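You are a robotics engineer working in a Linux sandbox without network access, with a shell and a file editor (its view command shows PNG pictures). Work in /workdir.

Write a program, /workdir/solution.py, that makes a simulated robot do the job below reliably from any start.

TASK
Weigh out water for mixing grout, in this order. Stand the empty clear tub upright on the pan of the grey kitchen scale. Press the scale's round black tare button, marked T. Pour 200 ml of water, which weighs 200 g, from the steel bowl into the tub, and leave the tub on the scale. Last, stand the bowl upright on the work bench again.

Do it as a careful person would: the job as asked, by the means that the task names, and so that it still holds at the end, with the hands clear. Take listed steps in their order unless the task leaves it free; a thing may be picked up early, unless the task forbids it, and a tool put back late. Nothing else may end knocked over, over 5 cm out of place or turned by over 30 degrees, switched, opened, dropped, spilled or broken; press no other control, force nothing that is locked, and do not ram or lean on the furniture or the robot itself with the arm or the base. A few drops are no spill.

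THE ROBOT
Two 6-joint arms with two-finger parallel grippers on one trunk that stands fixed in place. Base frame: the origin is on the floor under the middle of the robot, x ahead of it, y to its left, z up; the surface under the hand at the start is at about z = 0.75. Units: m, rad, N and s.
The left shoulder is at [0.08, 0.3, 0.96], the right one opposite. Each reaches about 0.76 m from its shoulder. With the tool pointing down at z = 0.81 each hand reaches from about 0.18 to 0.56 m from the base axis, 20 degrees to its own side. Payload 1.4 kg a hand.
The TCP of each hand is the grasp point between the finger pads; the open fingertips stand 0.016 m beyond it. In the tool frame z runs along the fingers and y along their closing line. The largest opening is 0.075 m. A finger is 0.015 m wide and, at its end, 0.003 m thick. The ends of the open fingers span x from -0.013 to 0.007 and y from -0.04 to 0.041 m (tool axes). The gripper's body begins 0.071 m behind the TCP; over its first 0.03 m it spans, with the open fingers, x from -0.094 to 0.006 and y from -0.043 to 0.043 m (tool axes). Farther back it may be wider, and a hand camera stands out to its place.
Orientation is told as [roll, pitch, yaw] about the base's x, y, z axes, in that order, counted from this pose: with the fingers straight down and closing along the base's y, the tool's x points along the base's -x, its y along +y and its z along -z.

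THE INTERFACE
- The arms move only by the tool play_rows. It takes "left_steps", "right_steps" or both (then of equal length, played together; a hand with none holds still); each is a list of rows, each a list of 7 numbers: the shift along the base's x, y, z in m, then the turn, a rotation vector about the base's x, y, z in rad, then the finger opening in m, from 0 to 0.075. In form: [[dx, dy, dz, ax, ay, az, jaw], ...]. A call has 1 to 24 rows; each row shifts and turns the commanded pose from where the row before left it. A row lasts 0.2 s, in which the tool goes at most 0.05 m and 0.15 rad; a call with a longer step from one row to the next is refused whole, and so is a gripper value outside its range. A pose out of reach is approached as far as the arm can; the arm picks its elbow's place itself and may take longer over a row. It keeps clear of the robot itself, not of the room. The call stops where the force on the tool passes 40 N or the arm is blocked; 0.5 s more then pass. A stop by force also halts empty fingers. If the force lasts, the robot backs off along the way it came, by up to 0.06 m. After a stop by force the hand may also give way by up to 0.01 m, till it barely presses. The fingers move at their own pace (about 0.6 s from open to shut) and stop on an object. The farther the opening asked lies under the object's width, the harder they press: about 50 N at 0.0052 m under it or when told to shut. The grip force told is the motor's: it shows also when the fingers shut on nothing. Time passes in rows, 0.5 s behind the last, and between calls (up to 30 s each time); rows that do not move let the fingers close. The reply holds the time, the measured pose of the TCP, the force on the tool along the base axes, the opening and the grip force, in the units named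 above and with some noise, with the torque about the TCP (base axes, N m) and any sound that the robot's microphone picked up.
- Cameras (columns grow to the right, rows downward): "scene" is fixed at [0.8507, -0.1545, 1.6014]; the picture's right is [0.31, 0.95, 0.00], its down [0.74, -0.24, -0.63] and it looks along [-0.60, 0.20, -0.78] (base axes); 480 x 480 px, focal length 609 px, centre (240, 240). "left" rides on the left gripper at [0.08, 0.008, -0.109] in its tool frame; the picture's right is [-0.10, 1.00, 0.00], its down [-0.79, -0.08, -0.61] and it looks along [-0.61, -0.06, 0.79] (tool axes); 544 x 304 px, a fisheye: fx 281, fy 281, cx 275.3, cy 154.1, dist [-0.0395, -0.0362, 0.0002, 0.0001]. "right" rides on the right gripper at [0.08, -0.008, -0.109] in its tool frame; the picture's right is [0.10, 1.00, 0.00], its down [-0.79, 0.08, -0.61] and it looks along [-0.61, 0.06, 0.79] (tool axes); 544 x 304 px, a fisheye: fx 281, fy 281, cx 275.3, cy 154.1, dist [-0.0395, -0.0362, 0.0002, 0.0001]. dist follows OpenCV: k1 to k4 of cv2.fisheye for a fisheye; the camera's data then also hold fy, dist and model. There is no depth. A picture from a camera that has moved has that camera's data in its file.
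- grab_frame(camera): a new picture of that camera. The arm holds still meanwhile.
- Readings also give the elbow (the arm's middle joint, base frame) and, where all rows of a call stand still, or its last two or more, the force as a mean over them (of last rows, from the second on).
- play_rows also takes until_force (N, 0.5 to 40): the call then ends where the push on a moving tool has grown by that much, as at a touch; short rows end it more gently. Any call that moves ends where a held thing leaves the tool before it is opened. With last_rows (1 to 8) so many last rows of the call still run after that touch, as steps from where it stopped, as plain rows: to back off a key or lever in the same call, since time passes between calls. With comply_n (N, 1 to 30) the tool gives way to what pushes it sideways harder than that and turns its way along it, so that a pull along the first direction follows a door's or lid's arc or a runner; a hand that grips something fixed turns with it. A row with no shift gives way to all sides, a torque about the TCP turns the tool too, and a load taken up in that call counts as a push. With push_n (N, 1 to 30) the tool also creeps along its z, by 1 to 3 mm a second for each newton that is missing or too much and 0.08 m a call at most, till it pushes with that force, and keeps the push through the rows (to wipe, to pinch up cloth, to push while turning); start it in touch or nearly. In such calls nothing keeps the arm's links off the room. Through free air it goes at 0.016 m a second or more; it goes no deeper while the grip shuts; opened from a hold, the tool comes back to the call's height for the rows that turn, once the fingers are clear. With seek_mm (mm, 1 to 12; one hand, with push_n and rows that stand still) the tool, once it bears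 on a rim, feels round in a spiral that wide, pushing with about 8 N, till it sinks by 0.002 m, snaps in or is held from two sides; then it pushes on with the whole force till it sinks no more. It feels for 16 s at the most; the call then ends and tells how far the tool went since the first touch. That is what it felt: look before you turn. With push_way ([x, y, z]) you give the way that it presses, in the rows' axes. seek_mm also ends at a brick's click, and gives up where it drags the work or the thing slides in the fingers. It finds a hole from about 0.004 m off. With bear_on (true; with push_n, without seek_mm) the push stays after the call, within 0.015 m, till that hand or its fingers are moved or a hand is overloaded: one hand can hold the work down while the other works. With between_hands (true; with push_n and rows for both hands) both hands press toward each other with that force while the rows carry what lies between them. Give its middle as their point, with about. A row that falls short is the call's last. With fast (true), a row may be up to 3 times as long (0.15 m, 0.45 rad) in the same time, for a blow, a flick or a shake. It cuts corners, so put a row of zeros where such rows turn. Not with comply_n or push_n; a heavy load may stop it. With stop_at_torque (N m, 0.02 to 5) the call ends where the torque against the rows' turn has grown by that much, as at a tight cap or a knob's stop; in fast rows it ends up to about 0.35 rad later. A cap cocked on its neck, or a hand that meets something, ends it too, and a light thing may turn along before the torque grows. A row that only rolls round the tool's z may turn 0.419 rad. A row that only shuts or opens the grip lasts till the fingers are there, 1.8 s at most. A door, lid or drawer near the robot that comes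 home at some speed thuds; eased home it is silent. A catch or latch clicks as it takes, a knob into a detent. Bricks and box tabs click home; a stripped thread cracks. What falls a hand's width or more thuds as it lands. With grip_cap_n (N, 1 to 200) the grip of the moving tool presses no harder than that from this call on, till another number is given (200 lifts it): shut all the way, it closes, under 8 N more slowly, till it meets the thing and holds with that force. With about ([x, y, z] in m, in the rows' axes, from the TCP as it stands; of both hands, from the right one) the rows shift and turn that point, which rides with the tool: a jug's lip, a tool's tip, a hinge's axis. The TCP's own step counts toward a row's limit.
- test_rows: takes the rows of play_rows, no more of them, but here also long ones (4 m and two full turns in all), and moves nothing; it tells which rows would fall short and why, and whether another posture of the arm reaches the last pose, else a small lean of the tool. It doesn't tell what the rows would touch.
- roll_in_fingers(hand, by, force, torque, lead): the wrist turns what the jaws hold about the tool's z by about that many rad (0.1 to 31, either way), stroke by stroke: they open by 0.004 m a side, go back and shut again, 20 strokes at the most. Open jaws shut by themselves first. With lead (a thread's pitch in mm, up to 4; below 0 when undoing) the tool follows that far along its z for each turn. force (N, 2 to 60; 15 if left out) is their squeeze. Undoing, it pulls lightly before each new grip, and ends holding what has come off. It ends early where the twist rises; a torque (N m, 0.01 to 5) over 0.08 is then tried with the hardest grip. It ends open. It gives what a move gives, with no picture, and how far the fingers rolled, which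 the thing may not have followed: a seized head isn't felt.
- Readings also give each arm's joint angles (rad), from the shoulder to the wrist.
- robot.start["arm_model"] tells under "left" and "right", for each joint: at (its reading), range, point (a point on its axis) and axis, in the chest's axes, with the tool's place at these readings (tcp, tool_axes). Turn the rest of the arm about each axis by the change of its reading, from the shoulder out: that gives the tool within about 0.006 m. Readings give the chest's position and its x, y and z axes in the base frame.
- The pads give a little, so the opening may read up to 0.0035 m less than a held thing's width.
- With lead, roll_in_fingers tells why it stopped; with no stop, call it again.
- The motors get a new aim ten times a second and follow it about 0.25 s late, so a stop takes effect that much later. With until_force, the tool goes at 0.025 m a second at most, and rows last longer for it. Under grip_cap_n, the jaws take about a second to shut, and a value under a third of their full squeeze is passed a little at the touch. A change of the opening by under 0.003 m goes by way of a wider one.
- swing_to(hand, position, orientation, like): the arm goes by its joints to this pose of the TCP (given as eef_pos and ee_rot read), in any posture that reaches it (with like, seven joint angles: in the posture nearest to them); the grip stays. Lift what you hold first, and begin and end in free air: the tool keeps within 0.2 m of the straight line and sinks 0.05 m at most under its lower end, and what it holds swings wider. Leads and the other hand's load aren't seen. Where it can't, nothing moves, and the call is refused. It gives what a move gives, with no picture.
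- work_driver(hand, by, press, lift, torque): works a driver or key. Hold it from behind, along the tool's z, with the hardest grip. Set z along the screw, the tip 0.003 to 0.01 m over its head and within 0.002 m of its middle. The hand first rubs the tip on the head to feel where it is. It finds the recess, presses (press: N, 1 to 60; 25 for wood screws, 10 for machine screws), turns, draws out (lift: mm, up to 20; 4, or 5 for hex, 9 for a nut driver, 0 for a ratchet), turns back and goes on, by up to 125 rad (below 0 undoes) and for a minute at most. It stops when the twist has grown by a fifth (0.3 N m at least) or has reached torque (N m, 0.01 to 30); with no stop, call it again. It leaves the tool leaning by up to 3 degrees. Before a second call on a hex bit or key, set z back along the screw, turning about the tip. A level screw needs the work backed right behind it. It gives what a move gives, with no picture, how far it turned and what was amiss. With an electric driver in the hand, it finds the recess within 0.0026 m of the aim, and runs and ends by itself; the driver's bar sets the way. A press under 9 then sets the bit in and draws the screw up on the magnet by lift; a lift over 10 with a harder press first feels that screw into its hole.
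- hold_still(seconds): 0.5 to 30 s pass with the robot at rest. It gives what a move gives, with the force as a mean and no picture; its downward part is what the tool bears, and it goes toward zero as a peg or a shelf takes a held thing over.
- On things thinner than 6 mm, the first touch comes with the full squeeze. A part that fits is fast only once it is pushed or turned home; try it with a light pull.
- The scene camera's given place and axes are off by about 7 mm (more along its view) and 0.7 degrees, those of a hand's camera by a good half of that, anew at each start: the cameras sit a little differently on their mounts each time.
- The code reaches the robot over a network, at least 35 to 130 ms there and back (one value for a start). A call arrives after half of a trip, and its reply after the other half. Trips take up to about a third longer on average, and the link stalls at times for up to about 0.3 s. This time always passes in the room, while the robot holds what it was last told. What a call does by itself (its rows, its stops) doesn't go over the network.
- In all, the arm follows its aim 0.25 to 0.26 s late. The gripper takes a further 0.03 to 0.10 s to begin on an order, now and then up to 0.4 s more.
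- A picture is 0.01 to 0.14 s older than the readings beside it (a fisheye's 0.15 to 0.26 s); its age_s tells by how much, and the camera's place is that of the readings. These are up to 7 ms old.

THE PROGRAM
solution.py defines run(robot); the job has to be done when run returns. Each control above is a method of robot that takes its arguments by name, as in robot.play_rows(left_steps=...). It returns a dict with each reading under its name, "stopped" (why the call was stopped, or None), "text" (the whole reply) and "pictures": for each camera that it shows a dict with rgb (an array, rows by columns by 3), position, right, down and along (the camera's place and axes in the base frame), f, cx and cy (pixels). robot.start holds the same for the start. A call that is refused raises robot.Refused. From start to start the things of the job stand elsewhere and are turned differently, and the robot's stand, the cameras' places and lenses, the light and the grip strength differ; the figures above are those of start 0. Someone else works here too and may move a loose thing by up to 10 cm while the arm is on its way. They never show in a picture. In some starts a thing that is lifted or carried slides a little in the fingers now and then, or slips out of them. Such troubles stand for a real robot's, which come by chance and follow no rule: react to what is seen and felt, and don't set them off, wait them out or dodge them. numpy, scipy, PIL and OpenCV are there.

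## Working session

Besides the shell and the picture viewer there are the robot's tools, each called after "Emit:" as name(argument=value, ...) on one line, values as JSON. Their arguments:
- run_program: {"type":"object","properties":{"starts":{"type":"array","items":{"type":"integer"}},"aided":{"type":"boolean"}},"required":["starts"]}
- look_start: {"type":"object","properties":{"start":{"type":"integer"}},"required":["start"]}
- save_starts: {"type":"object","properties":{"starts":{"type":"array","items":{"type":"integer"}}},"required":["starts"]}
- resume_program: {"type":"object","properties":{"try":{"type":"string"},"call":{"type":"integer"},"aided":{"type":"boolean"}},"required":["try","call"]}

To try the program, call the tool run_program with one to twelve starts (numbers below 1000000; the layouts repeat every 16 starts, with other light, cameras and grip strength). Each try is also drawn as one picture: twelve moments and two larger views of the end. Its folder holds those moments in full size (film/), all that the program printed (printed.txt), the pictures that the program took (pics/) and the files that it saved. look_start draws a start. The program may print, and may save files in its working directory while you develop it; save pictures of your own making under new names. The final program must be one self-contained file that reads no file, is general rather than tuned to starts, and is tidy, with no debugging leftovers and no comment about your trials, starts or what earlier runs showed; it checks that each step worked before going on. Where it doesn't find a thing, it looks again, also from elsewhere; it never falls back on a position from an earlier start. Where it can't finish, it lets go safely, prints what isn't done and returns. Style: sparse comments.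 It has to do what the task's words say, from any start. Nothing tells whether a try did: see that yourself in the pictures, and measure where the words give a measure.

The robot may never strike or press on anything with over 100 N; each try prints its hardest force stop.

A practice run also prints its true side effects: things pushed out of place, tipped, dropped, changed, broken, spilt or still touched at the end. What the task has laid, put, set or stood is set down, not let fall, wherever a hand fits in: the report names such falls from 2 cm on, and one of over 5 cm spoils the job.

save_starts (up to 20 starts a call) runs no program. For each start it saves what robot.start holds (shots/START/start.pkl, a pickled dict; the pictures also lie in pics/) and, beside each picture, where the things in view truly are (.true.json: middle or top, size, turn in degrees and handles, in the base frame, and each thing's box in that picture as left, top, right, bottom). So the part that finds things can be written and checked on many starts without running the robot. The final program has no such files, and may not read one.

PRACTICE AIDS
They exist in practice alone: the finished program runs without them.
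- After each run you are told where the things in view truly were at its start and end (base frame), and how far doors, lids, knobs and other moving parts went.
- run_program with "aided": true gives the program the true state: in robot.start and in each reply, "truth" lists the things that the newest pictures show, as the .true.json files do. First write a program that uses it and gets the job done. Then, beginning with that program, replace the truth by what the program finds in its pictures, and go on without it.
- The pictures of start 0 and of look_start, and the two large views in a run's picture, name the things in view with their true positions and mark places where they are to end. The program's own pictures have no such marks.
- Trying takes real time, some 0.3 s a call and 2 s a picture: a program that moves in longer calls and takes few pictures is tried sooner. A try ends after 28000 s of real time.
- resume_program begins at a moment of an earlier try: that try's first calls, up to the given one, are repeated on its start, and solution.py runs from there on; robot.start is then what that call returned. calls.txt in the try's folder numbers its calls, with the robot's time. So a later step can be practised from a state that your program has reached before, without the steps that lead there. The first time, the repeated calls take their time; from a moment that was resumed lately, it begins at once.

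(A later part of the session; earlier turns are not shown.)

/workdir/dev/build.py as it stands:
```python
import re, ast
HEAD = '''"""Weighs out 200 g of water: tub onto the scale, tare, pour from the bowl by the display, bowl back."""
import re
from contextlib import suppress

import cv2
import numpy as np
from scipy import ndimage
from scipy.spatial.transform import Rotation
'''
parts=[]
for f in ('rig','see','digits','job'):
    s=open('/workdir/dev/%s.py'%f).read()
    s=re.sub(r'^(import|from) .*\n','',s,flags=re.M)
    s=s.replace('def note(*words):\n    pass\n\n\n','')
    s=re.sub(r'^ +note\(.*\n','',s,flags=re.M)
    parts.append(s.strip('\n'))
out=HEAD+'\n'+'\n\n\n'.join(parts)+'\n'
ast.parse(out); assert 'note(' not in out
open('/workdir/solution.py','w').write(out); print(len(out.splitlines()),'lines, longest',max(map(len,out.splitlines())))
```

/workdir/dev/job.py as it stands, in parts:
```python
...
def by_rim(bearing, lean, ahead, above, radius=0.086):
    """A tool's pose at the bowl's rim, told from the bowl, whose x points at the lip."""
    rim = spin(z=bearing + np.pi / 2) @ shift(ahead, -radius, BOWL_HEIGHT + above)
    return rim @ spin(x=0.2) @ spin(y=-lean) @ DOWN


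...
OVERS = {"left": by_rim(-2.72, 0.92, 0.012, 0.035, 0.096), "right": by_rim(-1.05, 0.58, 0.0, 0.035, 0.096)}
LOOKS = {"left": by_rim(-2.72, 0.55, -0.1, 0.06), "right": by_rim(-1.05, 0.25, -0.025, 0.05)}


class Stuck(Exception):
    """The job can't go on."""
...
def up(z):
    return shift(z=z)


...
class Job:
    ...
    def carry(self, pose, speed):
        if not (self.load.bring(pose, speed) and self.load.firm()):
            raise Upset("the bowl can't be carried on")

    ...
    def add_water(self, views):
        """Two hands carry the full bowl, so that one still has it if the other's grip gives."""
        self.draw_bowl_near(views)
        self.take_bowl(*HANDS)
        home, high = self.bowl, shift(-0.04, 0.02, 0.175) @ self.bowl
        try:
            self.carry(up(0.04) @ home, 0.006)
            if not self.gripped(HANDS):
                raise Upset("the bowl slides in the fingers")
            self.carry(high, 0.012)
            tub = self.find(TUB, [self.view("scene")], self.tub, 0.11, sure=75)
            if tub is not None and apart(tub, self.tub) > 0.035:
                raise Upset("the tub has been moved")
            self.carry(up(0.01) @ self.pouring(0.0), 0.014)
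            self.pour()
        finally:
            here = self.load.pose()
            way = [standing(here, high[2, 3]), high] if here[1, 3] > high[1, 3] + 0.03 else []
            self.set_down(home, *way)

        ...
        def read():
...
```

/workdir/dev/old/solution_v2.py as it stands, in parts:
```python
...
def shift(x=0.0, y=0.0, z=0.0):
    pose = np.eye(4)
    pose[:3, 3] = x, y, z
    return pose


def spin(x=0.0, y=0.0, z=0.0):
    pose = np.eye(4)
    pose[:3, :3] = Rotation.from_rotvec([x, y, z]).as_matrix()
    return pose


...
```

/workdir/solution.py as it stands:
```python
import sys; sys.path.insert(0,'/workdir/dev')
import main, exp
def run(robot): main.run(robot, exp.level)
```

Emit:
resume_program(try="032_start31415", call=74, aided=true)

```text
start 31415: the program ran to its end; ended at 148 s after 7 calls; force stops 0; side effects: water bowl is still touched; picture: runs/047_start31415/film.png
truly, at the start (base frame, m): reject tub middle [0.396, 0.247, 0.808], turned 101.0 degrees; kitchen scale pan top [0.488, -0.07, 0.768], turned -90.0 degrees; kitchen scale tare button middle [0.384, -0.125, 0.769], slid to -0.0 (shut 0.0, open 0.002); water bowl middle [0.391, -0.335, 0.795], turned 73.0 degrees; work bench top [0.648, 0.137, 0.75], turned -90.0 degrees; kitchen scale middle [0.47, -0.07, 0.759], turned -90.0 degrees; sponge middle [0.615, -0.425, 0.766]; mosaic sample board middle [0.645, -0.255, 0.756], turned -90.0 degrees; red cover mould middle [0.718, 0.235, 0.754], turned -90.0 degrees; marble tile middle [0.687, 0.489, 0.756], turned 97.0 degrees; marble tile middle [0.681, 0.54, 0.756], turned 7.0 degrees; marble tile middle [0.738, 0.495, 0.756], turned 97.0 degrees; marble tile middle [0.675, 0.591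, 0.756], turned -83.0 degrees; marble tile middle [0.731, 0.546, 0.756], turned 97.0 degrees
truly, at the end (base frame, m): reject tub middle [0.485, -0.069, 0.826], turned 90.0 degrees; kitchen scale pan top [0.488, -0.07, 0.768], turned -90.0 degrees; kitchen scale tare button middle [0.384, -0.125, 0.769], slid to -0.0 (shut 0.0, open 0.002); water bowl middle [0.325, -0.244, 0.802], turned 64.0 degrees; work bench top [0.648, 0.137, 0.75], turned -90.0 degrees; kitchen scale middle [0.47, -0.07, 0.759], turned -90.0 degrees; sponge middle [0.615, -0.425, 0.766]; mosaic sample board middle [0.645, -0.255, 0.756], turned -90.0 degrees
truly, parts that move: kitchen scale tare button slides from 0 (shut) to 2 (open) mm: -0 at the start, -0 to 1 on the way, -0 at the end
start 141.4 [0.38, -0.307, 0.829] tilt 3 ('l', 0.8731, 0.0156, -0.8) ('r', 0.8459, 0.015, -8.8) 
levelled 143.4 [0.377, -0.304, 0.835] tilt 4 ('l', 0.87, 0.0156, -1.1) ('r', 0.8438, 0.015, -5.7) 
lifted 145.8 [0.325, -0.244, 0.802] tilt 17 ('l', 0.849, 0.0154, -3.6) ('r', 0.9417, 0.0, 1.4) stopped in row 10 (right hand): the held thing left the tool; the commanded pose is now the measured one
rest 147.9 [0.325, -0.244, 0.802] tilt 17 ('l', 0.8482, 0.0154, -4.6) ('r', 0.9416, 0.0, 1.2)
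```

Emit:
resume_program(try="032_start123456", call=73, aided=true)

```text
start 123456: the program ran to its end; ended at 156 s after 7 calls; force stops 0; side effects: water bowl is still touched; picture: runs/048_start123456/film.png
truly, at the start (base frame, m): reject tub middle [0.359, 0.258, 0.808], turned 42.0 degrees; kitchen scale pan top [0.438, -0.07, 0.768], turned -90.0 degrees; kitchen scale tare button middle [0.334, -0.125, 0.769], slid to -0.0 (shut 0.0, open 0.002); water bowl middle [0.333, -0.281, 0.795], turned 82.0 degrees; work bench top [0.598, 0.137, 0.75], turned -90.0 degrees; mosaic sample board middle [0.595, -0.255, 0.756], turned -90.0 degrees; sponge middle [0.565, -0.425, 0.766]; kitchen scale middle [0.42, -0.07, 0.759], turned -90.0 degrees; red cover mould middle [0.668, 0.235, 0.754], turned -90.0 degrees; marble tile middle [0.637, 0.489, 0.756], turned 97.0 degrees; marble tile middle [0.631, 0.54, 0.756], turned 7.0 degrees; marble tile middle [0.688, 0.495, 0.756], turned 97.0 degrees; marble tile middle [0.625, 0.591, 0.756], turned -83.0 degrees; marble tile middle [0.681, 0.546, 0.756], turned 97.0 degrees; marble tile middle [0.739, 0.501, 0.756], turned 7.0 degrees; marble tile middle [0.675, 0.597, 0.756], turned 97.0 degrees
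truly, at the end (base frame, m): reject tub middle [0.433, -0.065, 0.826], turned 89.0 degrees; kitchen scale pan top [0.438, -0.07, 0.768], turned -90.0 degrees; kitchen scale tare button middle [0.334, -0.125, 0.769], slid to -0.0 (shut 0.0, open 0.002); water bowl middle [0.348, -0.281, 0.922], turned 52.0 degrees; work bench top [0.598, 0.137, 0.75], turned -90.0 degrees; kitchen scale middle [0.42, -0.07, 0.759], turned -90.0 degrees; sponge middle [0.565, -0.425, 0.766]; mosaic sample board middle [0.595, -0.255, 0.756], turned -90.0 degrees
truly, parts that move: kitchen scale tare button slides from 0 (shut) to 2 (open) mm: -0 at the start, -0 to 1.7 on the way, -0 at the end
start 148.7 [0.387, -0.303, 0.83] tilt 6 ('l', 0.8585, 0.0164, -2.3) ('r', 0.8457, 0.016, -7.8) 
levelled 150.7 [0.386, -0.303, 0.834] tilt 2 ('l', 0.8532, 0.0164, -1.6) ('r', 0.8431, 0.0161, -4.6) 
lifted 154.0 [0.348, -0.281, 0.922] tilt 3 ('l', 0.9428, 0.0155, -7.4) ('r', 0.978, 0.0088, -4.9) 
rest 156.1 [0.348, -0.281, 0.922] tilt 3 ('l', 0.9431, 0.0155, -7.0) ('r', 0.9781, 0.0088, -4.7)
```

View /workdir/runs/046_start4011/film.png

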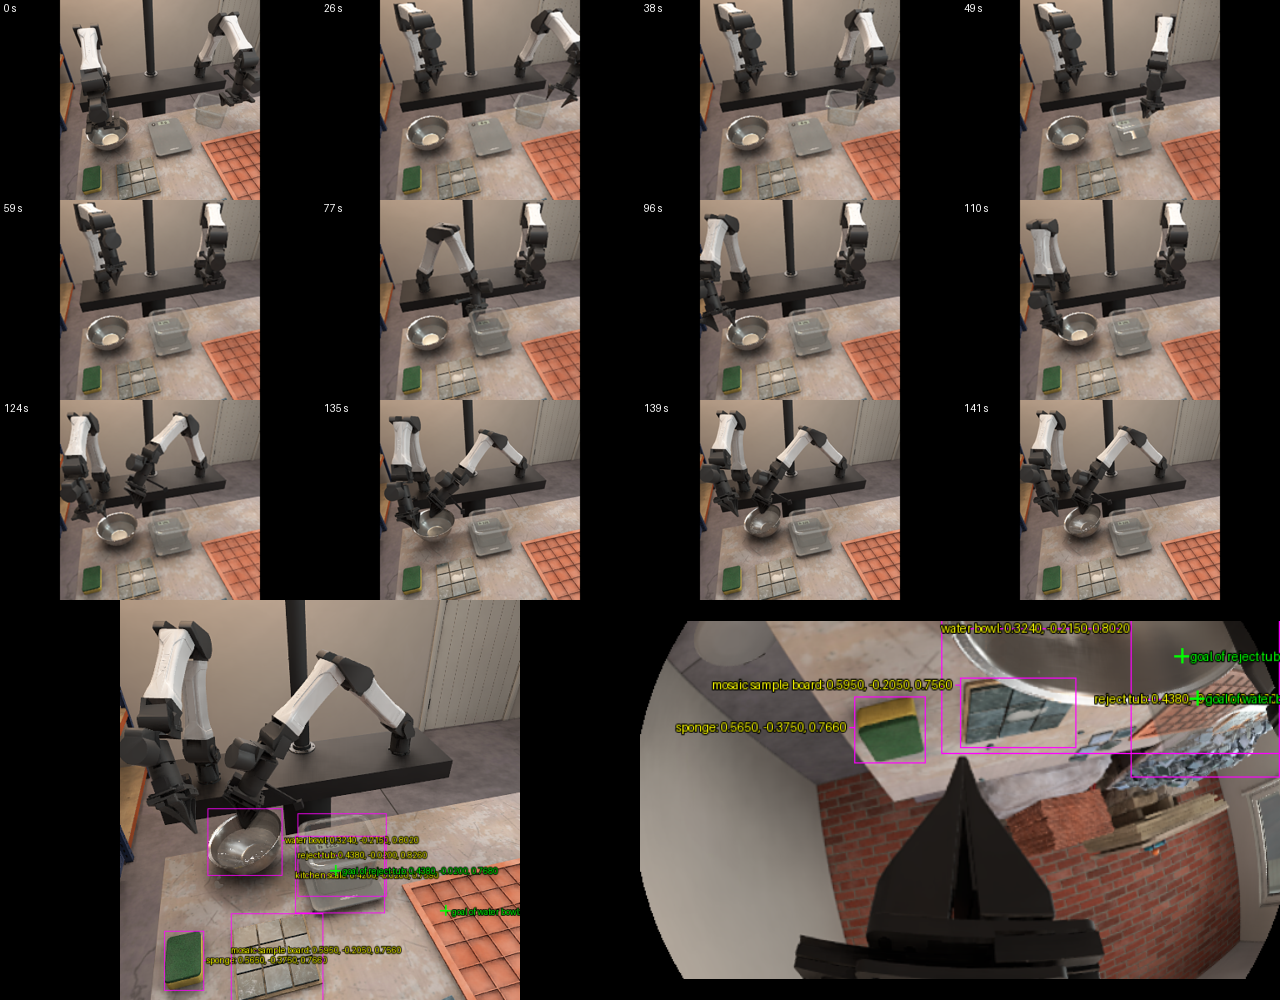

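```bash
cd /workdir; cp dev/job.py dev/old/job_v2.py
python - <<'E'
p='dev/job.py'; s=open(p).read()
s=s.replace('''LOOKS = {"left": by_rim(-2.72, 0.55, -0.1, 0.06), "right": by_rim(-1.05, 0.25, -0.025, 0.05)}
''','''LOOKS = {"left": by_rim(-2.72, 0.55, -0.1, 0.06), "right": by_rim(-1.05, 0.25, -0.025, 0.05)}
# The side away from both hands is carried a little higher, as that is the side that can droop.
CRADLED = spin(z=1.26) @ spin(y=-0.12) @ spin(z=-1.26)
''')
s=s.replace('''shift(-0.04, 0.02, 0.175) @ self.bowl
''','''shift(-0.04, 0.02, 0.175) @ self.bowl @ CRADLED
''')
s=s.replace('''self.carry(up(0.04) @ home, 0.006)''','''self.carry(up(0.04) @ home @ CRADLED, 0.006)''')
open(p,'w').write(s)
E
python dev/build.py; diff solution.py dev/old/solution_v2.py
```

```text
1008 lines, longest 120
510,511d509
< # The side away from both hands is carried a little higher, as that is the side that can droop.
< CRADLED = spin(z=1.26) @ spin(y=-0.12) @ spin(z=-1.26)
881c879
<         home, high = self.bowl, shift(-0.04, 0.02, 0.175) @ self.bowl @ CRADLED
---
>         home, high = self.bowl, shift(-0.04, 0.02, 0.175) @ self.bowl
883c881
<             self.carry(up(0.04) @ home @ CRADLED, 0.006)
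---
>             self.carry(up(0.04) @ home, 0.006)
```

Emit:
run_program(starts=[5004,5005,5006,5007,5008,5009,5010,5011,5012,5013,5014,5015])

```text
start 5004: the program ran to its end; ended at 190 s after 155 calls; force stops 0; side effects: none; picture: runs/049_start5004/film.png
truly, at the start (base frame, m): reject tub middle [0.338, 0.21, 0.808], turned -86.0 degrees; kitchen scale pan top [0.438, -0.07, 0.768], turned -90.0 degrees; kitchen scale tare button middle [0.334, -0.125, 0.769], slid to -0.0 (shut 0.0, open 0.002); water bowl middle [0.317, -0.377, 0.795], turned -91.0 degrees; work bench top [0.598, 0.137, 0.75], turned -90.0 degrees; sponge middle [0.565, -0.425, 0.766]; mosaic sample board middle [0.595, -0.255, 0.756], turned -90.0 degrees; kitchen scale middle [0.42, -0.07, 0.759], turned -90.0 degrees; red cover mould middle [0.668, 0.235, 0.754], turned -90.0 degrees; marble tile middle [0.637, 0.489, 0.756], turned 97.0 degrees; marble tile middle [0.631, 0.54, 0.756], turned 7.0 degrees; marble tile middle [0.688, 0.495, 0.756], turned 97.0 degrees; marble tile middle [0.625, 0.591, 0.756], turned -83.0 degrees; marble tile middle [0.681, 0.546, 0.756], turned 97.0 degrees; marble chip middle [0.74, -0.105, 0.752], turned -90.0 degrees; marble tile middle [0.739, 0.501, 0.756], turned 7.0 degrees
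truly, at the end (base frame, m): reject tub middle [0.436, -0.067, 0.826], turned -91.0 degrees; kitchen scale pan top [0.438, -0.07, 0.768], turned -90.0 degrees; kitchen scale tare button middle [0.334, -0.125, 0.769], slid to -0.0 (shut 0.0, open 0.002); water bowl middle [0.386, -0.313, 0.795], turned -100.0 degrees; work bench top [0.598, 0.137, 0.75], turned -90.0 degrees; kitchen scale middle [0.42, -0.07, 0.759], turned -90.0 degrees; sponge middle [0.565, -0.425, 0.766]; mosaic sample board middle [0.595, -0.255, 0.756], turned -90.0 degrees; red cover mould middle [0.668, 0.235, 0.754], turned -90.0 degrees
truly, parts that move: kitchen scale tare button slides from 0 (shut) to 2 (open) mm: -0 at the start, -0 to 0.7 on the way, -0 at the end
The scale shows 199 g.

start 5005: the program ran to its end; ended at 185 s after 155 calls; force stops 0; side effects: none; picture: runs/049_start5005/film.png
truly, at the start (base frame, m): reject tub middle [0.353, 0.166, 0.808], turned 106.0 degrees; kitchen scale pan top [0.438, -0.07, 0.768], turned -90.0 degrees; kitchen scale tare button middle [0.334, -0.125, 0.769], slid to -0.0 (shut 0.0, open 0.002); water bowl middle [0.336, -0.299, 0.795], turned -6.0 degrees; work bench top [0.598, 0.137, 0.75], turned -90.0 degrees; mosaic sample board middle [0.595, -0.255, 0.756], turned -90.0 degrees; sponge middle [0.565, -0.425, 0.766]; kitchen scale middle [0.42, -0.07, 0.759], turned -90.0 degrees; red cover mould middle [0.668, 0.235, 0.754], turned -90.0 degrees; marble tile middle [0.637, 0.489, 0.756], turned 97.0 degrees; marble tile middle [0.631, 0.54, 0.756], turned 7.0 degrees; marble tile middle [0.688, 0.495, 0.756], turned 97.0 degrees; marble tile middle [0.625, 0.591, 0.756], turned -83.0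 degrees; marble tile middle [0.681, 0.546, 0.756], turned 97.0 degrees; marble chip middle [0.74, -0.105, 0.752], turned -90.0 degrees; marble tile middle [0.739, 0.501, 0.756], turned 7.0 degrees
truly, at the end (base frame, m): reject tub middle [0.437, -0.073, 0.826], turned 90.0 degrees; kitchen scale pan top [0.438, -0.07, 0.768], turned -90.0 degrees; kitchen scale tare button middle [0.334, -0.125, 0.769], slid to -0.0 (shut 0.0, open 0.002); water bowl middle [0.392, -0.302, 0.795], turned -15.0 degrees; work bench top [0.598, 0.137, 0.75], turned -90.0 degrees; kitchen scale middle [0.42, -0.07, 0.759], turned -90.0 degrees; mosaic sample board middle [0.595, -0.255, 0.756], turned -90.0 degrees; sponge middle [0.565, -0.425, 0.766]; red cover mould middle [0.668, 0.235, 0.754], turned -90.0 degrees
truly, parts that move: kitchen scale tare button slides from 0 (shut) to 2 (open) mm: -0 at the start, -0 to 0.9 on the way, -0 at the end
The scale shows 200 g.

start 5006: the program ran to its end; ended at 183 s after 155 calls; force stops 0; side effects: none; picture: runs/049_start5006/film.png
truly, at the start (base frame, m): reject tub middle [0.414, 0.15, 0.808], turned -125.0 degrees; kitchen scale pan top [0.488, -0.07, 0.768], turned -90.0 degrees; kitchen scale tare button middle [0.384, -0.125, 0.769], slid to -0.0 (shut 0.0, open 0.002); water bowl middle [0.388, -0.332, 0.795], turned 81.0 degrees; work bench top [0.648, 0.137, 0.75], turned -90.0 degrees; kitchen scale middle [0.47, -0.07, 0.759], turned -90.0 degrees; sponge middle [0.615, -0.425, 0.766]; mosaic sample board middle [0.645, -0.255, 0.756], turned -90.0 degrees; red cover mould middle [0.718, 0.235, 0.754], turned -90.0 degrees; marble tile middle [0.687, 0.489, 0.756], turned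 97.0 degrees; marble tile middle [0.681, 0.54, 0.756], turned 7.0 degrees; marble tile middle [0.738, 0.495, 0.756], turned 97.0 degrees; marble tile middle [0.675, 0.591, 0.756], turned -83.0 degrees; marble tile middle [0.731, 0.546, 0.756], turned 97.0 degrees
truly, at the end (base frame, m): reject tub middle [0.486, -0.069, 0.826], turned -89.0 degrees; kitchen scale tare button middle [0.384, -0.125, 0.769], slid to -0.0 (shut 0.0, open 0.002); water bowl middle [0.371, -0.317, 0.795], turned 78.0 degrees; work bench top [0.648, 0.137, 0.75], turned -90.0 degrees; kitchen scale middle [0.47, -0.07, 0.759], turned -90.0 degrees; sponge middle [0.615, -0.425, 0.766]; mosaic sample board middle [0.645, -0.255, 0.756], turned -90.0 degrees; red cover mould middle [0.718, 0.235, 0.754], turned -90.0 degrees
truly, parts that move: kitchen scale tare button slides from 0 (shut) to 2 (open) mm: -0 at the start, -0 to 0.7 on the way, -0 at the end
The scale shows 201 g.

start 5007: the program ran to its end; ended at 191 s after 159 calls; force stops 0; side effects: none; picture: runs/049_start5007/film.png
truly, at the start (base frame, m): reject tub middle [0.352, 0.193, 0.808], turned -86.0 degrees; kitchen scale pan top [0.438, -0.02, 0.768], turned -90.0 degrees; kitchen scale tare button middle [0.334, -0.075, 0.769], slid to -0.0 (shut 0.0, open 0.002); water bowl middle [0.338, -0.282, 0.795], turned -106.0 degrees; work bench top [0.598, 0.187, 0.75], turned -90.0 degrees; sponge middle [0.565, -0.375, 0.766]; mosaic sample board middle [0.595, -0.205, 0.756], turned -90.0 degrees; red cover mould middle [0.668, 0.285, 0.754], turned -90.0 degrees; kitchen scale middle [0.42, -0.02, 0.759], turned -90.0 degrees; marble chip middle [0.725, -0.235, 0.752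], turned -20.0 degrees; marble tile middle [0.637, 0.539, 0.756], turned 97.0 degrees; marble tile middle [0.631, 0.59, 0.756], turned 7.0 degrees; marble tile middle [0.688, 0.545, 0.756], turned 97.0 degrees; marble tile middle [0.625, 0.641, 0.756], turned -83.0 degrees; marble tile middle [0.681, 0.596, 0.756], turned 97.0 degrees; marble chip middle [0.74, -0.055, 0.752], turned -90.0 degrees
truly, at the end (base frame, m): reject tub middle [0.436, -0.021, 0.826], turned -90.0 degrees; kitchen scale pan top [0.438, -0.02, 0.768], turned -90.0 degrees; kitchen scale tare button middle [0.334, -0.075, 0.769], slid to -0.0 (shut 0.0, open 0.002); water bowl middle [0.382, -0.275, 0.795], turned -116.0 degrees; work bench top [0.598, 0.187, 0.75], turned -90.0 degrees; kitchen scale middle [0.42, -0.02, 0.759], turned -90.0 degrees; sponge middle [0.565, -0.375, 0.766]; mosaic sample board middle [0.595, -0.205, 0.756], turned -90.0 degrees; red cover mould middle [0.668, 0.285, 0.754], turned -90.0 degrees
truly, parts that move: kitchen scale tare button slides from 0 (shut) to 2 (open) mm: -0 at the start, -0 to 2 on the way, -0 at the end
The scale shows 202 g.

start 5008: the program ran to its end; ended at 179 s after 156 calls; force stops 0; side effects: none; picture: runs/049_start5008/film.png
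truly, at the start (base frame, m): reject tub middle [0.355, 0.261, 0.808], turned 40.0 degrees; kitchen scale pan top [0.438, -0.07, 0.768], turned -90.0 degrees; kitchen scale tare button middle [0.334, -0.125, 0.769], slid to -0.0 (shut 0.0, open 0.002); water bowl middle [0.333, -0.281, 0.795], turned 82.0 degrees; work bench top [0.598, 0.137, 0.75], turned -90.0 degrees; sponge middle [0.565, -0.425, 0.766]; mosaic sample board middle [0.595, -0.255, 0.756], turned -90.0 degrees; kitchen scale middle [0.42, -0.07, 0.759], turned -90.0 degrees; red cover mould middle [0.668, 0.235, 0.754], turned -90.0 degrees; marble tile middle [0.637, 0.489, 0.756], turned 97.0 degrees; marble tile middle [0.631, 0.54, 0.756], turned 7.0 degrees; marble tile middle [0.688, 0.495, 0.756], turned 97.0 degrees; marble tile middle [0.625, 0.591, 0.756], turned -83.0 degrees; marble tile middle [0.681, 0.546, 0.756], turned 97.0 degrees; marble tile middle [0.739, 0.501, 0.756], turned 7.0 degrees; marble tile middle [0.675, 0.597, 0.756], turned 97.0 degrees
truly, at the end (base frame, m): reject tub middle [0.431, -0.067, 0.826], turned 89.0 degrees; kitchen scale pan top [0.438, -0.07, 0.768], turned -90.0 degrees; kitchen scale tare button middle [0.334, -0.125, 0.769], slid to -0.0 (shut 0.0, open 0.002); water bowl middle [0.38, -0.312, 0.795], turned 80.0 degrees; work bench top [0.598, 0.137, 0.75], turned -90.0 degrees; kitchen scale middle [0.42, -0.07, 0.759], turned -90.0 degrees; sponge middle [0.565, -0.425, 0.766]; mosaic sample board middle [0.595, -0.255, 0.756], turned -90.0 degrees; red cover mould middle [0.668, 0.235, 0.754], turned -90.0 degrees
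truly, parts that move: kitchen scale tare button slides from 0 (shut) to 2 (open) mm: -0 at the start, -0 to 1.2 on the way, -0 at the end
The scale shows 197 g.

start 5009: the program ran to its end; ended at 182 s after 157 calls; force stops 0; side effects: none; picture: runs/049_start5009/film.png
truly, at the start (base frame, m): reject tub middle [0.35, 0.229, 0.808], turned -119.0 degrees; kitchen scale pan top [0.438, -0.02, 0.768], turned -90.0 degrees; kitchen scale tare button middle [0.334, -0.075, 0.769], slid to -0.0 (shut 0.0, open 0.002); water bowl middle [0.354, -0.302, 0.795], turned -131.0 degrees; work bench top [0.598, 0.187, 0.75], turned -90.0 degrees; sponge middle [0.565, -0.375, 0.766]; mosaic sample board middle [0.595, -0.205, 0.756], turned -90.0 degrees; red cover mould middle [0.668, 0.285, 0.754], turned -90.0 degrees; kitchen scale middle [0.42, -0.02, 0.759], turned -90.0 degrees; marble chip middle [0.725, -0.235, 0.752], turned -20.0 degrees; marble tile middle [0.637, 0.539, 0.756], turned 97.0 degrees; marble tile middle [0.631, 0.59, 0.756], turned 7.0 degrees; marble tile middle [0.688, 0.545, 0.756], turned 97.0 degrees; marble tile middle [0.625, 0.641, 0.756], turned -83.0 degrees; marble tile middle [0.681, 0.596, 0.756], turned 97.0 degrees; marble tile middle [0.739, 0.551, 0.756], turned 7.0 degrees
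truly, at the end (base frame, m): reject tub middle [0.433, -0.017, 0.826], turned -90.0 degrees; kitchen scale pan top [0.438, -0.02, 0.768], turned -90.0 degrees; kitchen scale tare button middle [0.334, -0.075, 0.769], slid to -0.0 (shut 0.0, open 0.002); water bowl middle [0.381, -0.258, 0.795], turned -141.0 degrees; work bench top [0.598, 0.187, 0.75], turned -90.0 degrees; kitchen scale middle [0.42, -0.02, 0.759], turned -90.0 degrees; sponge middle [0.565, -0.375, 0.766]; mosaic sample board middle [0.595, -0.205, 0.756], turned -90.0 degrees; red cover mould middle [0.668, 0.285, 0.754], turned -90.0 degrees
truly, parts that move: kitchen scale tare button slides from 0 (shut) to 2 (open) mm: -0 at the start, -0 to 1.6 on the way, -0 at the end
The scale shows 199 g.

start 5010: the program ran to its end; ended at 200 s after 173 calls; force stops 0; side effects: none; picture: runs/049_start5010/film.png
truly, at the start (base frame, m): reject tub middle [0.357, 0.291, 0.808], turned -129.0 degrees; kitchen scale pan top [0.438, -0.02, 0.768], turned -90.0 degrees; kitchen scale tare button middle [0.334, -0.075, 0.769], slid to -0.0 (shut 0.0, open 0.002); water bowl middle [0.385, -0.295, 0.795], turned 9.0 degrees; work bench top [0.598, 0.187, 0.75], turned -90.0 degrees; sponge middle [0.565, -0.375, 0.766]; mosaic sample board middle [0.595, -0.205, 0.756], turned -90.0 degrees; red cover mould middle [0.668, 0.285, 0.754], turned -90.0 degrees; kitchen scale middle [0.42, -0.02, 0.759], turned -90.0 degrees; marble chip middle [0.725, -0.235, 0.752], turned -20.0 degrees; marble tile middle [0.637, 0.539, 0.756], turned 97.0 degrees; marble tile middle [0.631, 0.59, 0.756], turned 7.0 degrees; marble tile middle [0.688, 0.545, 0.756], turned 97.0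 degrees; marble tile middle [0.625, 0.641, 0.756], turned -83.0 degrees; marble tile middle [0.681, 0.596, 0.756], turned 97.0 degrees; marble tile middle [0.739, 0.551, 0.756], turned 7.0 degrees
truly, at the end (base frame, m): reject tub middle [0.434, -0.02, 0.826], turned -90.0 degrees; kitchen scale pan top [0.438, -0.02, 0.768], turned -90.0 degrees; kitchen scale tare button middle [0.334, -0.075, 0.769], slid to -0.0 (shut 0.0, open 0.002); water bowl middle [0.398, -0.252, 0.795], turned -6.0 degrees; work bench top [0.598, 0.187, 0.75], turned -90.0 degrees; kitchen scale middle [0.42, -0.02, 0.759], turned -90.0 degrees; sponge middle [0.565, -0.375, 0.766]; mosaic sample board middle [0.595, -0.205, 0.756], turned -90.0 degrees; red cover mould middle [0.668, 0.285, 0.754], turned -90.0 degrees
truly, parts that move: kitchen scale tare button slides from 0 (shut) to 2 (open) mm: -0 at the start, -0 to 2 on the way, -0 at the end
The scale shows 198 g.

start 5011: the program ran to its end; ended at 180 s after 151 calls; force stops 0; side effects: none; picture: runs/049_start5011/film.png
truly, at the start (base frame, m): reject tub middle [0.337, 0.205, 0.808], turned 121.0 degrees; kitchen scale pan top [0.438, -0.02, 0.768], turned -90.0 degrees; kitchen scale tare button middle [0.334, -0.075, 0.769], slid to -0.0 (shut 0.0, open 0.002); water bowl middle [0.357, -0.229, 0.795], turned 171.0 degrees; work bench top [0.598, 0.187, 0.75], turned -90.0 degrees; sponge middle [0.565, -0.375, 0.766]; mosaic sample board middle [0.595, -0.205, 0.756], turned -90.0 degrees; red cover mould middle [0.668, 0.285, 0.754], turned -90.0 degrees; kitchen scale middle [0.42, -0.02, 0.759], turned -90.0 degrees; marble tile middle [0.637, 0.539, 0.756], turned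 97.0 degrees; marble tile middle [0.631, 0.59, 0.756], turned 7.0 degrees; marble tile middle [0.688, 0.545, 0.756], turned 97.0 degrees; marble tile middle [0.625, 0.641, 0.756], turned -83.0 degrees; marble tile middle [0.681, 0.596, 0.756], turned 97.0 degrees; marble tile middle [0.739, 0.551, 0.756], turned 7.0 degrees
truly, at the end (base frame, m): reject tub middle [0.437, -0.018, 0.826], turned 90.0 degrees; kitchen scale pan top [0.438, -0.02, 0.768], turned -90.0 degrees; kitchen scale tare button middle [0.334, -0.075, 0.769], slid to -0.0 (shut 0.0, open 0.002); water bowl middle [0.404, -0.259, 0.795], turned 152.0 degrees; work bench top [0.598, 0.187, 0.75], turned -90.0 degrees; kitchen scale middle [0.42, -0.02, 0.759], turned -90.0 degrees; sponge middle [0.565, -0.375, 0.766]; mosaic sample board middle [0.595, -0.205, 0.756], turned -90.0 degrees; red cover mould middle [0.668, 0.285, 0.754], turned -90.0 degrees
truly, parts that move: kitchen scale tare button slides from 0 (shut) to 2 (open) mm: -0 at the start, -0 to 1.2 on the way, -0 at the end
The scale shows 199 g.

start 5012: the program ran to its end; ended at 177 s after 150 calls; force stops 0; side effects: none; picture: runs/049_start5012/film.png
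truly, at the start (base frame, m): reject tub middle [0.455, 0.301, 0.808], turned 71.0 degrees; kitchen scale pan top [0.538, -0.02, 0.768], turned -90.0 degrees; kitchen scale tare button middle [0.434, -0.075, 0.769], slid to -0.0 (shut 0.0, open 0.002); water bowl middle [0.423, -0.332, 0.795], turned 175.0 degrees; work bench top [0.698, 0.187, 0.75], turned -90.0 degrees; sponge middle [0.665, -0.375, 0.766]; kitchen scale middle [0.52, -0.02, 0.759], turned -90.0 degrees; mosaic sample board middle [0.695, -0.205, 0.756], turned -90.0 degrees; red cover mould middle [0.768, 0.285, 0.754], turned -90.0 degrees; marble tile middle [0.737, 0.539, 0.756], turned 97.0 degrees
truly, at the end (base frame, m): reject tub middle [0.534, -0.02, 0.826], turned 91.0 degrees; kitchen scale pan top [0.538, -0.02, 0.768], turned -90.0 degrees; kitchen scale tare button middle [0.434, -0.075, 0.769], slid to -0.0 (shut 0.0, open 0.002); water bowl middle [0.426, -0.268, 0.795], turned 169.0 degrees; work bench top [0.698, 0.187, 0.75], turned -90.0 degrees; kitchen scale middle [0.52, -0.02, 0.759], turned -90.0 degrees; sponge middle [0.665, -0.375, 0.766]; red cover mould middle [0.768, 0.285, 0.754], turned -90.0 degrees; mosaic sample board middle [0.695, -0.205, 0.756], turned -90.0 degrees
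truly, parts that move: kitchen scale tare button slides from 0 (shut) to 2 (open) mm: -0 at the start, -0 to 0.8 on the way, -0 at the end
The scale shows 202 g.

start 5013: the program ran to its end; ended at 195 s after 159 calls; force stops 0; side effects: none; picture: runs/049_start5013/film.png
truly, at the start (base frame, m): reject tub middle [0.388, 0.177, 0.808], turned 55.0 degrees; kitchen scale pan top [0.488, -0.07, 0.768], turned -90.0 degrees; kitchen scale tare button middle [0.384, -0.125, 0.769], slid to -0.0 (shut 0.0, open 0.002); water bowl middle [0.441, -0.415, 0.795], turned -93.0 degrees; work bench top [0.648, 0.137, 0.75], turned -90.0 degrees; kitchen scale middle [0.47, -0.07, 0.759], turned -90.0 degrees; sponge middle [0.615, -0.425, 0.766]; mosaic sample board middle [0.645, -0.255, 0.756], turned -90.0 degrees; red cover mould middle [0.718, 0.235, 0.754], turned -90.0 degrees; marble tile middle [0.687, 0.489, 0.756], turned 97.0 degrees; marble tile middle [0.681, 0.54, 0.756], turned 7.0 degrees; marble chip middle [0.775, -0.285, 0.752], turned -20.0 degrees; marble tile middle [0.738, 0.495, 0.756], turned 97.0 degrees; marble tile middle [0.675, 0.591, 0.756], turned -83.0 degrees; marble tile middle [0.731, 0.546, 0.756], turned 97.0 degrees
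truly, at the end (base frame, m): reject tub middle [0.486, -0.07, 0.826], turned 88.0 degrees; kitchen scale pan top [0.488, -0.07, 0.768], turned -90.0 degrees; kitchen scale tare button middle [0.384, -0.125, 0.769], slid to -0.0 (shut 0.0, open 0.002); water bowl middle [0.388, -0.323, 0.795], turned -96.0 degrees; work bench top [0.648, 0.137, 0.75], turned -90.0 degrees; kitchen scale middle [0.47, -0.07, 0.759], turned -90.0 degrees; sponge middle [0.615, -0.425, 0.766]; mosaic sample board middle [0.645, -0.255, 0.756], turned -90.0 degrees; red cover mould middle [0.718, 0.235, 0.754], turned -90.0 degrees
truly, parts that move: kitchen scale tare button slides from 0 (shut) to 2 (open) mm: -0 at the start, -0 to 1.7 on the way, -0 at the end
The scale shows 199 g.

start 5014: the program ran to its end; ended at 158 s after 138 calls; force stops 0; side effects: none; picture: runs/049_start5014/film.png
truly, at the start (base frame, m): reject tub middle [0.399, 0.267, 0.808], turned -134.0 degrees; kitchen scale pan top [0.488, -0.07, 0.768], turned -90.0 degrees; kitchen scale tare button middle [0.384, -0.125, 0.769], slid to -0.0 (shut 0.0, open 0.002); water bowl middle [0.369, -0.323, 0.795], turned -88.0 degrees; work bench top [0.648, 0.137, 0.75], turned -90.0 degrees; kitchen scale middle [0.47, -0.07, 0.759], turned -90.0 degrees; sponge middle [0.615, -0.425, 0.766]; mosaic sample board middle [0.645, -0.255, 0.756], turned -90.0 degrees; red cover mould middle [0.718, 0.235, 0.754], turned -90.0 degrees; marble tile middle [0.687, 0.489, 0.756], turned 97.0 degrees; marble tile middle [0.681, 0.54, 0.756], turned 7.0 degrees; marble tile middle [0.738, 0.495, 0.756], turned 97.0 degrees; marble tile middle [0.675, 0.591, 0.756], turned -83.0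 degrees; marble tile middle [0.731, 0.546, 0.756], turned 97.0 degrees
truly, at the end (base frame, m): reject tub middle [0.487, -0.072, 0.826], turned -90.0 degrees; kitchen scale pan top [0.488, -0.07, 0.768], turned -90.0 degrees; kitchen scale tare button middle [0.384, -0.125, 0.769], slid to -0.0 (shut 0.0, open 0.002); water bowl middle [0.368, -0.323, 0.795], turned -88.0 degrees; work bench top [0.648, 0.137, 0.75], turned -90.0 degrees; kitchen scale middle [0.47, -0.07, 0.759], turned -90.0 degrees; sponge middle [0.615, -0.425, 0.766]; mosaic sample board middle [0.645, -0.255, 0.756], turned -90.0 degrees; red cover mould middle [0.718, 0.235, 0.754], turned -90.0 degrees
truly, parts that move: kitchen scale tare button slides from 0 (shut) to 2 (open) mm: -0 at the start, -0 to 1.7 on the way, -0 at the end
The scale shows 202 g.

start 5015: the program ran to its end; ended at 300 s after 225 calls; force stops 0; side effects: none; picture: runs/049_start5015/film.png
truly, at the start (base frame, m): reject tub middle [0.396, 0.247, 0.808], turned 101.0 degrees; kitchen scale pan top [0.488, -0.07, 0.768], turned -90.0 degrees; kitchen scale tare button middle [0.384, -0.125, 0.769], slid to -0.0 (shut 0.0, open 0.002); water bowl middle [0.391, -0.335, 0.795], turned 73.0 degrees; work bench top [0.648, 0.137, 0.75], turned -90.0 degrees; kitchen scale middle [0.47, -0.07, 0.759], turned -90.0 degrees; sponge middle [0.615, -0.425, 0.766]; mosaic sample board middle [0.645, -0.255, 0.756], turned -90.0 degrees; red cover mould middle [0.718, 0.235, 0.754], turned -90.0 degrees; marble tile middle [0.687, 0.489, 0.756], turned 97.0 degrees; marble tile middle [0.681, 0.54, 0.756], turned 7.0 degrees; marble tile middle [0.738, 0.495, 0.756], turned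 97.0 degrees; marble tile middle [0.675, 0.591, 0.756], turned -83.0 degrees; marble tile middle [0.731, 0.546, 0.756], turned 97.0 degrees
truly, at the end (base frame, m): reject tub middle [0.486, -0.066, 0.826], turned 91.0 degrees; kitchen scale pan top [0.488, -0.07, 0.768], turned -90.0 degrees; kitchen scale tare button middle [0.384, -0.125, 0.769], slid to -0.0 (shut 0.0, open 0.002); water bowl middle [0.386, -0.319, 0.795], turned 38.0 degrees; work bench top [0.648, 0.137, 0.75], turned -90.0 degrees; kitchen scale middle [0.47, -0.07, 0.759], turned -90.0 degrees; red cover mould middle [0.718, 0.235, 0.754], turned -90.0 degrees; mosaic sample board middle [0.645, -0.255, 0.756], turned -90.0 degrees; sponge middle [0.615, -0.425, 0.766]
truly, parts that move: kitchen scale tare button slides from 0 (shut) to 2 (open) mm: -0 at the start, -0 to 1.1 on the way, -0 at the end
The scale shows 199 g.
```

```bash
cd /workdir; python dev/sheet.py /tmp/s49.png 049; grep -c swing_to runs/049*/calls.txt
```

```text
runs/049_start5004/calls.txt:0
runs/049_start5005/calls.txt:0
runs/049_start5006/calls.txt:0
runs/049_start5007/calls.txt:0
runs/049_start5008/calls.txt:0
runs/049_start5009/calls.txt:0
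runs/049_start5010/calls.txt:0
runs/049_start5011/calls.txt:0
runs/049_start5012/calls.txt:0
runs/049_start5013/calls.txt:0
runs/049_start5014/calls.txt:0
runs/049_start5015/calls.txt:6
```

View /tmp/s49.png

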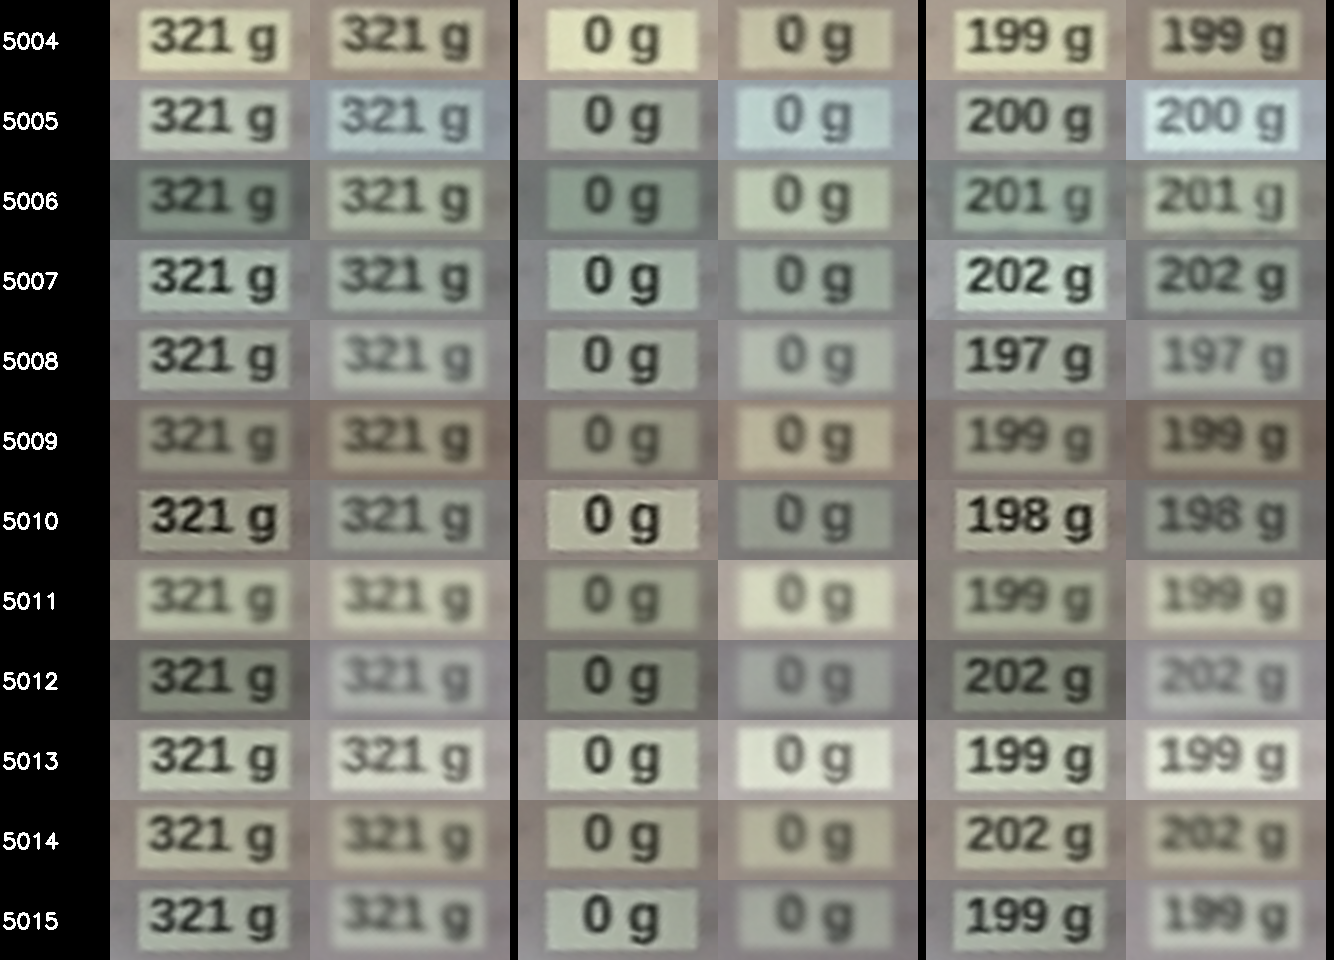

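View /workdir/runs/049_start5015/film.png

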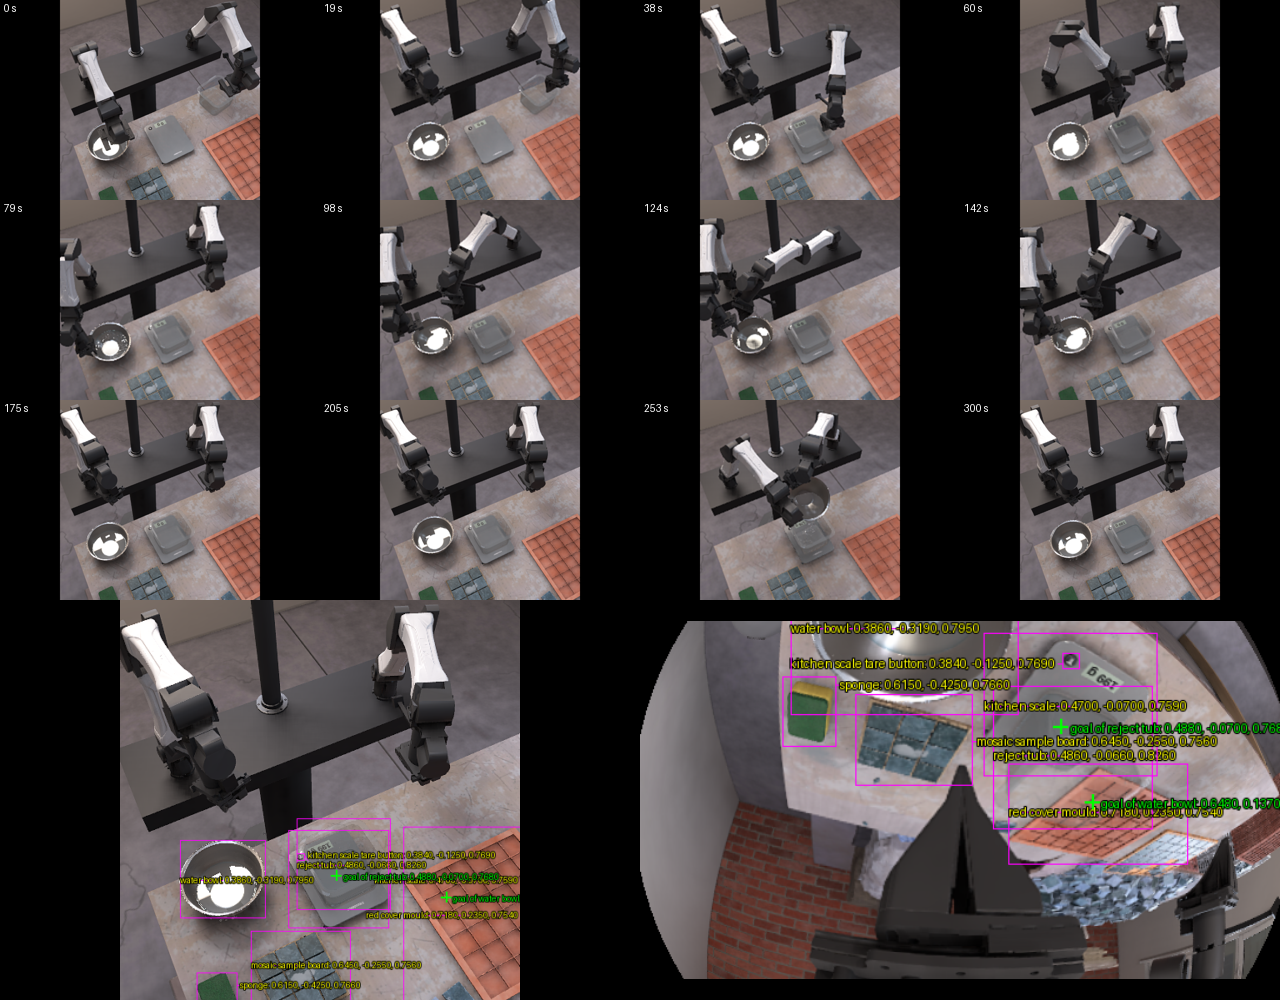

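```bash
cd /workdir; sed -n 55,175p runs/049_start5015/calls.txt | awk '{printf "%s:%s:%s  ", $1,$2,$4} END{print ""}' | fold -w 200; ls runs/049_start5015 runs/049_start5015/film | head -40; cat dev/tr.py; cat dev/slip3.py | head -40
```

```text
55:83.1:play_rows  56:86.3:play_rows  57:88.1:play_rows  58:90.3:play_rows  59:92.1:play_rows  60:92.2:grab_frame  61:92.3:grab_frame  62:92.4:grab_frame  63:93.7:test_rows  64:98.1:play_rows  65:99.3
:play_rows  66:99.5:grab_frame  67:100.0:grab_frame  68:102.6:play_rows  69:105.0:play_rows  70:106.2:play_rows  71:107.3:play_rows  72:109.5:play_rows  73:110.8:play_rows  74:113.4:play_rows  75:116.
4:play_rows  76:117.2:play_rows  77:119.8:play_rows  78:120.8:play_rows  79:123.1:play_rows  80:124.0:swing_to  81:124.8:swing_to  82:127.8:play_rows  83:130.6:play_rows  84:130.7:grab_frame  85:130.8
:grab_frame  86:130.9:grab_frame  87:134.2:play_rows  88:134.3:grab_frame  89:134.5:grab_frame  90:134.6:grab_frame  91:135.7:test_rows  92:140.3:play_rows  93:141.5:play_rows  94:141.6:grab_frame  95
:142.1:grab_frame  96:144.7:play_rows  97:147.1:play_rows  98:149.0:play_rows  99:150.0:play_rows  100:152.3:play_rows  101:154.1:play_rows  102:156.9:play_rows  103:160.1:play_rows  104:161.1:play_ro
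ws  105:163.8:play_rows  106:164.8:play_rows  107:167.0:play_rows  108:167.8:swing_to  109:168.6:swing_to  110:171.7:play_rows  111:174.5:play_rows  112:174.6:grab_frame  113:174.7:grab_frame  114:174
.8:grab_frame  115:179.0:play_rows  116:179.1:grab_frame  117:179.2:grab_frame  118:179.3:grab_frame  119:180.5:test_rows  120:182.5:play_rows  121:183.7:play_rows  122:183.8:grab_frame  123:185.6:pla
y_rows  124:188.0:play_rows  125:189.2:play_rows  126:190.2:play_rows  127:191.8:play_rows  128:193.1:play_rows  129:194.7:play_rows  130:196.3:play_rows  131:199.5:play_rows  132:200.5:play_rows  133
:202.7:play_rows  134:204.5:play_rows  135:204.6:grab_frame  136:204.7:grab_frame  137:204.8:grab_frame  138:206.1:test_rows  139:210.6:play_rows  140:211.8:play_rows  141:211.9:grab_frame  142:212.3:
grab_frame  143:215.1:play_rows  144:217.6:play_rows  145:218.8:play_rows  146:220.3:play_rows  147:222.5:play_rows  148:224.2:play_rows  149:227.4:play_rows  150:228.4:play_rows  151:228.5:grab_frame
  152:233.7:play_rows  153:234.7:play_rows  154:238.3:play_rows  155:239.3:play_rows  156:240.5:play_rows  157:240.6:grab_frame  158:240.8:grab_frame  159:241.7:play_rows  160:241.8:grab_frame  161:24
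2.7:play_rows  162:242.8:grab_frame  163:243.6:play_rows  164:243.7:grab_frame  165:244.6:play_rows  166:244.7:grab_frame  167:245.6:play_rows  168:245.7:grab_frame  169:246.5:play_rows  170:246.6:gra
b_frame  171:247.5:play_rows  172:247.6:grab_frame  173:248.6:play_rows  174:248.7:grab_frame  175:249.5:play_rows  
runs/049_start5015:
calls.txt
film
film.png
pics
printed.txt
solution.py

runs/049_start5015/film:
00_0s.png
01_19s.png
02_38s.png
03_60s.png
04_79s.png
05_98s.png
06_124s.png
07_142s.png
08_175s.png
09_205s.png
10_253s.png
11_300s.png
import sys,pickle,glob,numpy as np
sys.path.insert(0,'/workdir/dev')
def names(n):
    n=str(n); a,_,b=n.partition('.'); return sorted(glob.glob('/workdir/runs/%03d_%s'%(int(a),'start'+b if b else '*')),key=lambda d:int(d.split('start')[-1]))
def load(n): return pickle.load(open((n if str(n).startswith('/') else names(n)[0])+'/log.pkl','rb'))
def shots(L):
    st=None
    for i,e in enumerate(L):
        if 'left_eef_pos' in e['r']: st=e['r']
        if e['call']=='grab_frame':
            c=e['kw']['camera']; yield dict(i=i,cam=c,tag=e['tag'],pic=e['r']['pictures'][c],truth=e['truth'],state=st)
def extra(r): return [l for l in r['text'].split('\n') if not l.startswith(('t:','left_','right_','chest','left j','right j','taken','stops so far')) or 'out of reach' in l]
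if __name__=='__main__':
    L=load(sys.argv[1]); last=None
    for i,e in enumerate(L):
        if e['call'] in('play_rows','hold_still') and extra(e['r']): print('  !',i,e['tag'],e['r']['t'],extra(e['r']))
    for s in shots(L):
        if s['tag']==last or s['tag']=='pour': continue
        last=s['tag']; h='right' if s['tag'].startswith(('bowl','t','p','end')) and s['tag']!='placed' else 'left'
        o=s['truth']['water bowl' if h=='right' else 'reject tub']; r=s['state']
        print(s['i'],s['tag'],r['t'],r[h+'_eef_pos'],r[h+'_ee_rot'],'Fz',r[h+'_contact_force'][2],r[h+'_finger_gap'],r[h+'_gripper_force'],o['centre'],o['yaw'],o['tilt'])
from data import *
from see import *
def show(n,a=0,b=10**6):
    L=tr.load(n)
    for i,x in enumerate(L):
        if not a<=i<=b or x['call'] not in('play_rows','hold_still') or 'carry_tub' not in x['tag']: continue
        r=x['r']; t=x['truth'].get('reject tub'); c=np.array(t['centre']); s=x['truth']['kitchen scale']
        rows=x['kw'].get('left_steps')
        print(i,r['t'],x['tag'][-12:],len(rows) if rows else 0,'%s %.1f/%d F%s M%s'%(np.round((np.array(r['left_eef_pos'])-c)*1000).astype(int),1000*r['left_finger_gap'],r['left_gripper_force'],np.round(r['left_contact_force']).astype(int),r['left_moment']),np.round(r['left_ee_rot'],2),c,t['yaw'],t['tilt'],s['centre'][:2],*[l[:60] for l in tr.extra(r)])
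if __name__=='__main__':
  for n in sys.argv[1:]:
    for d in tr.names(n): print(d); show(d)
```

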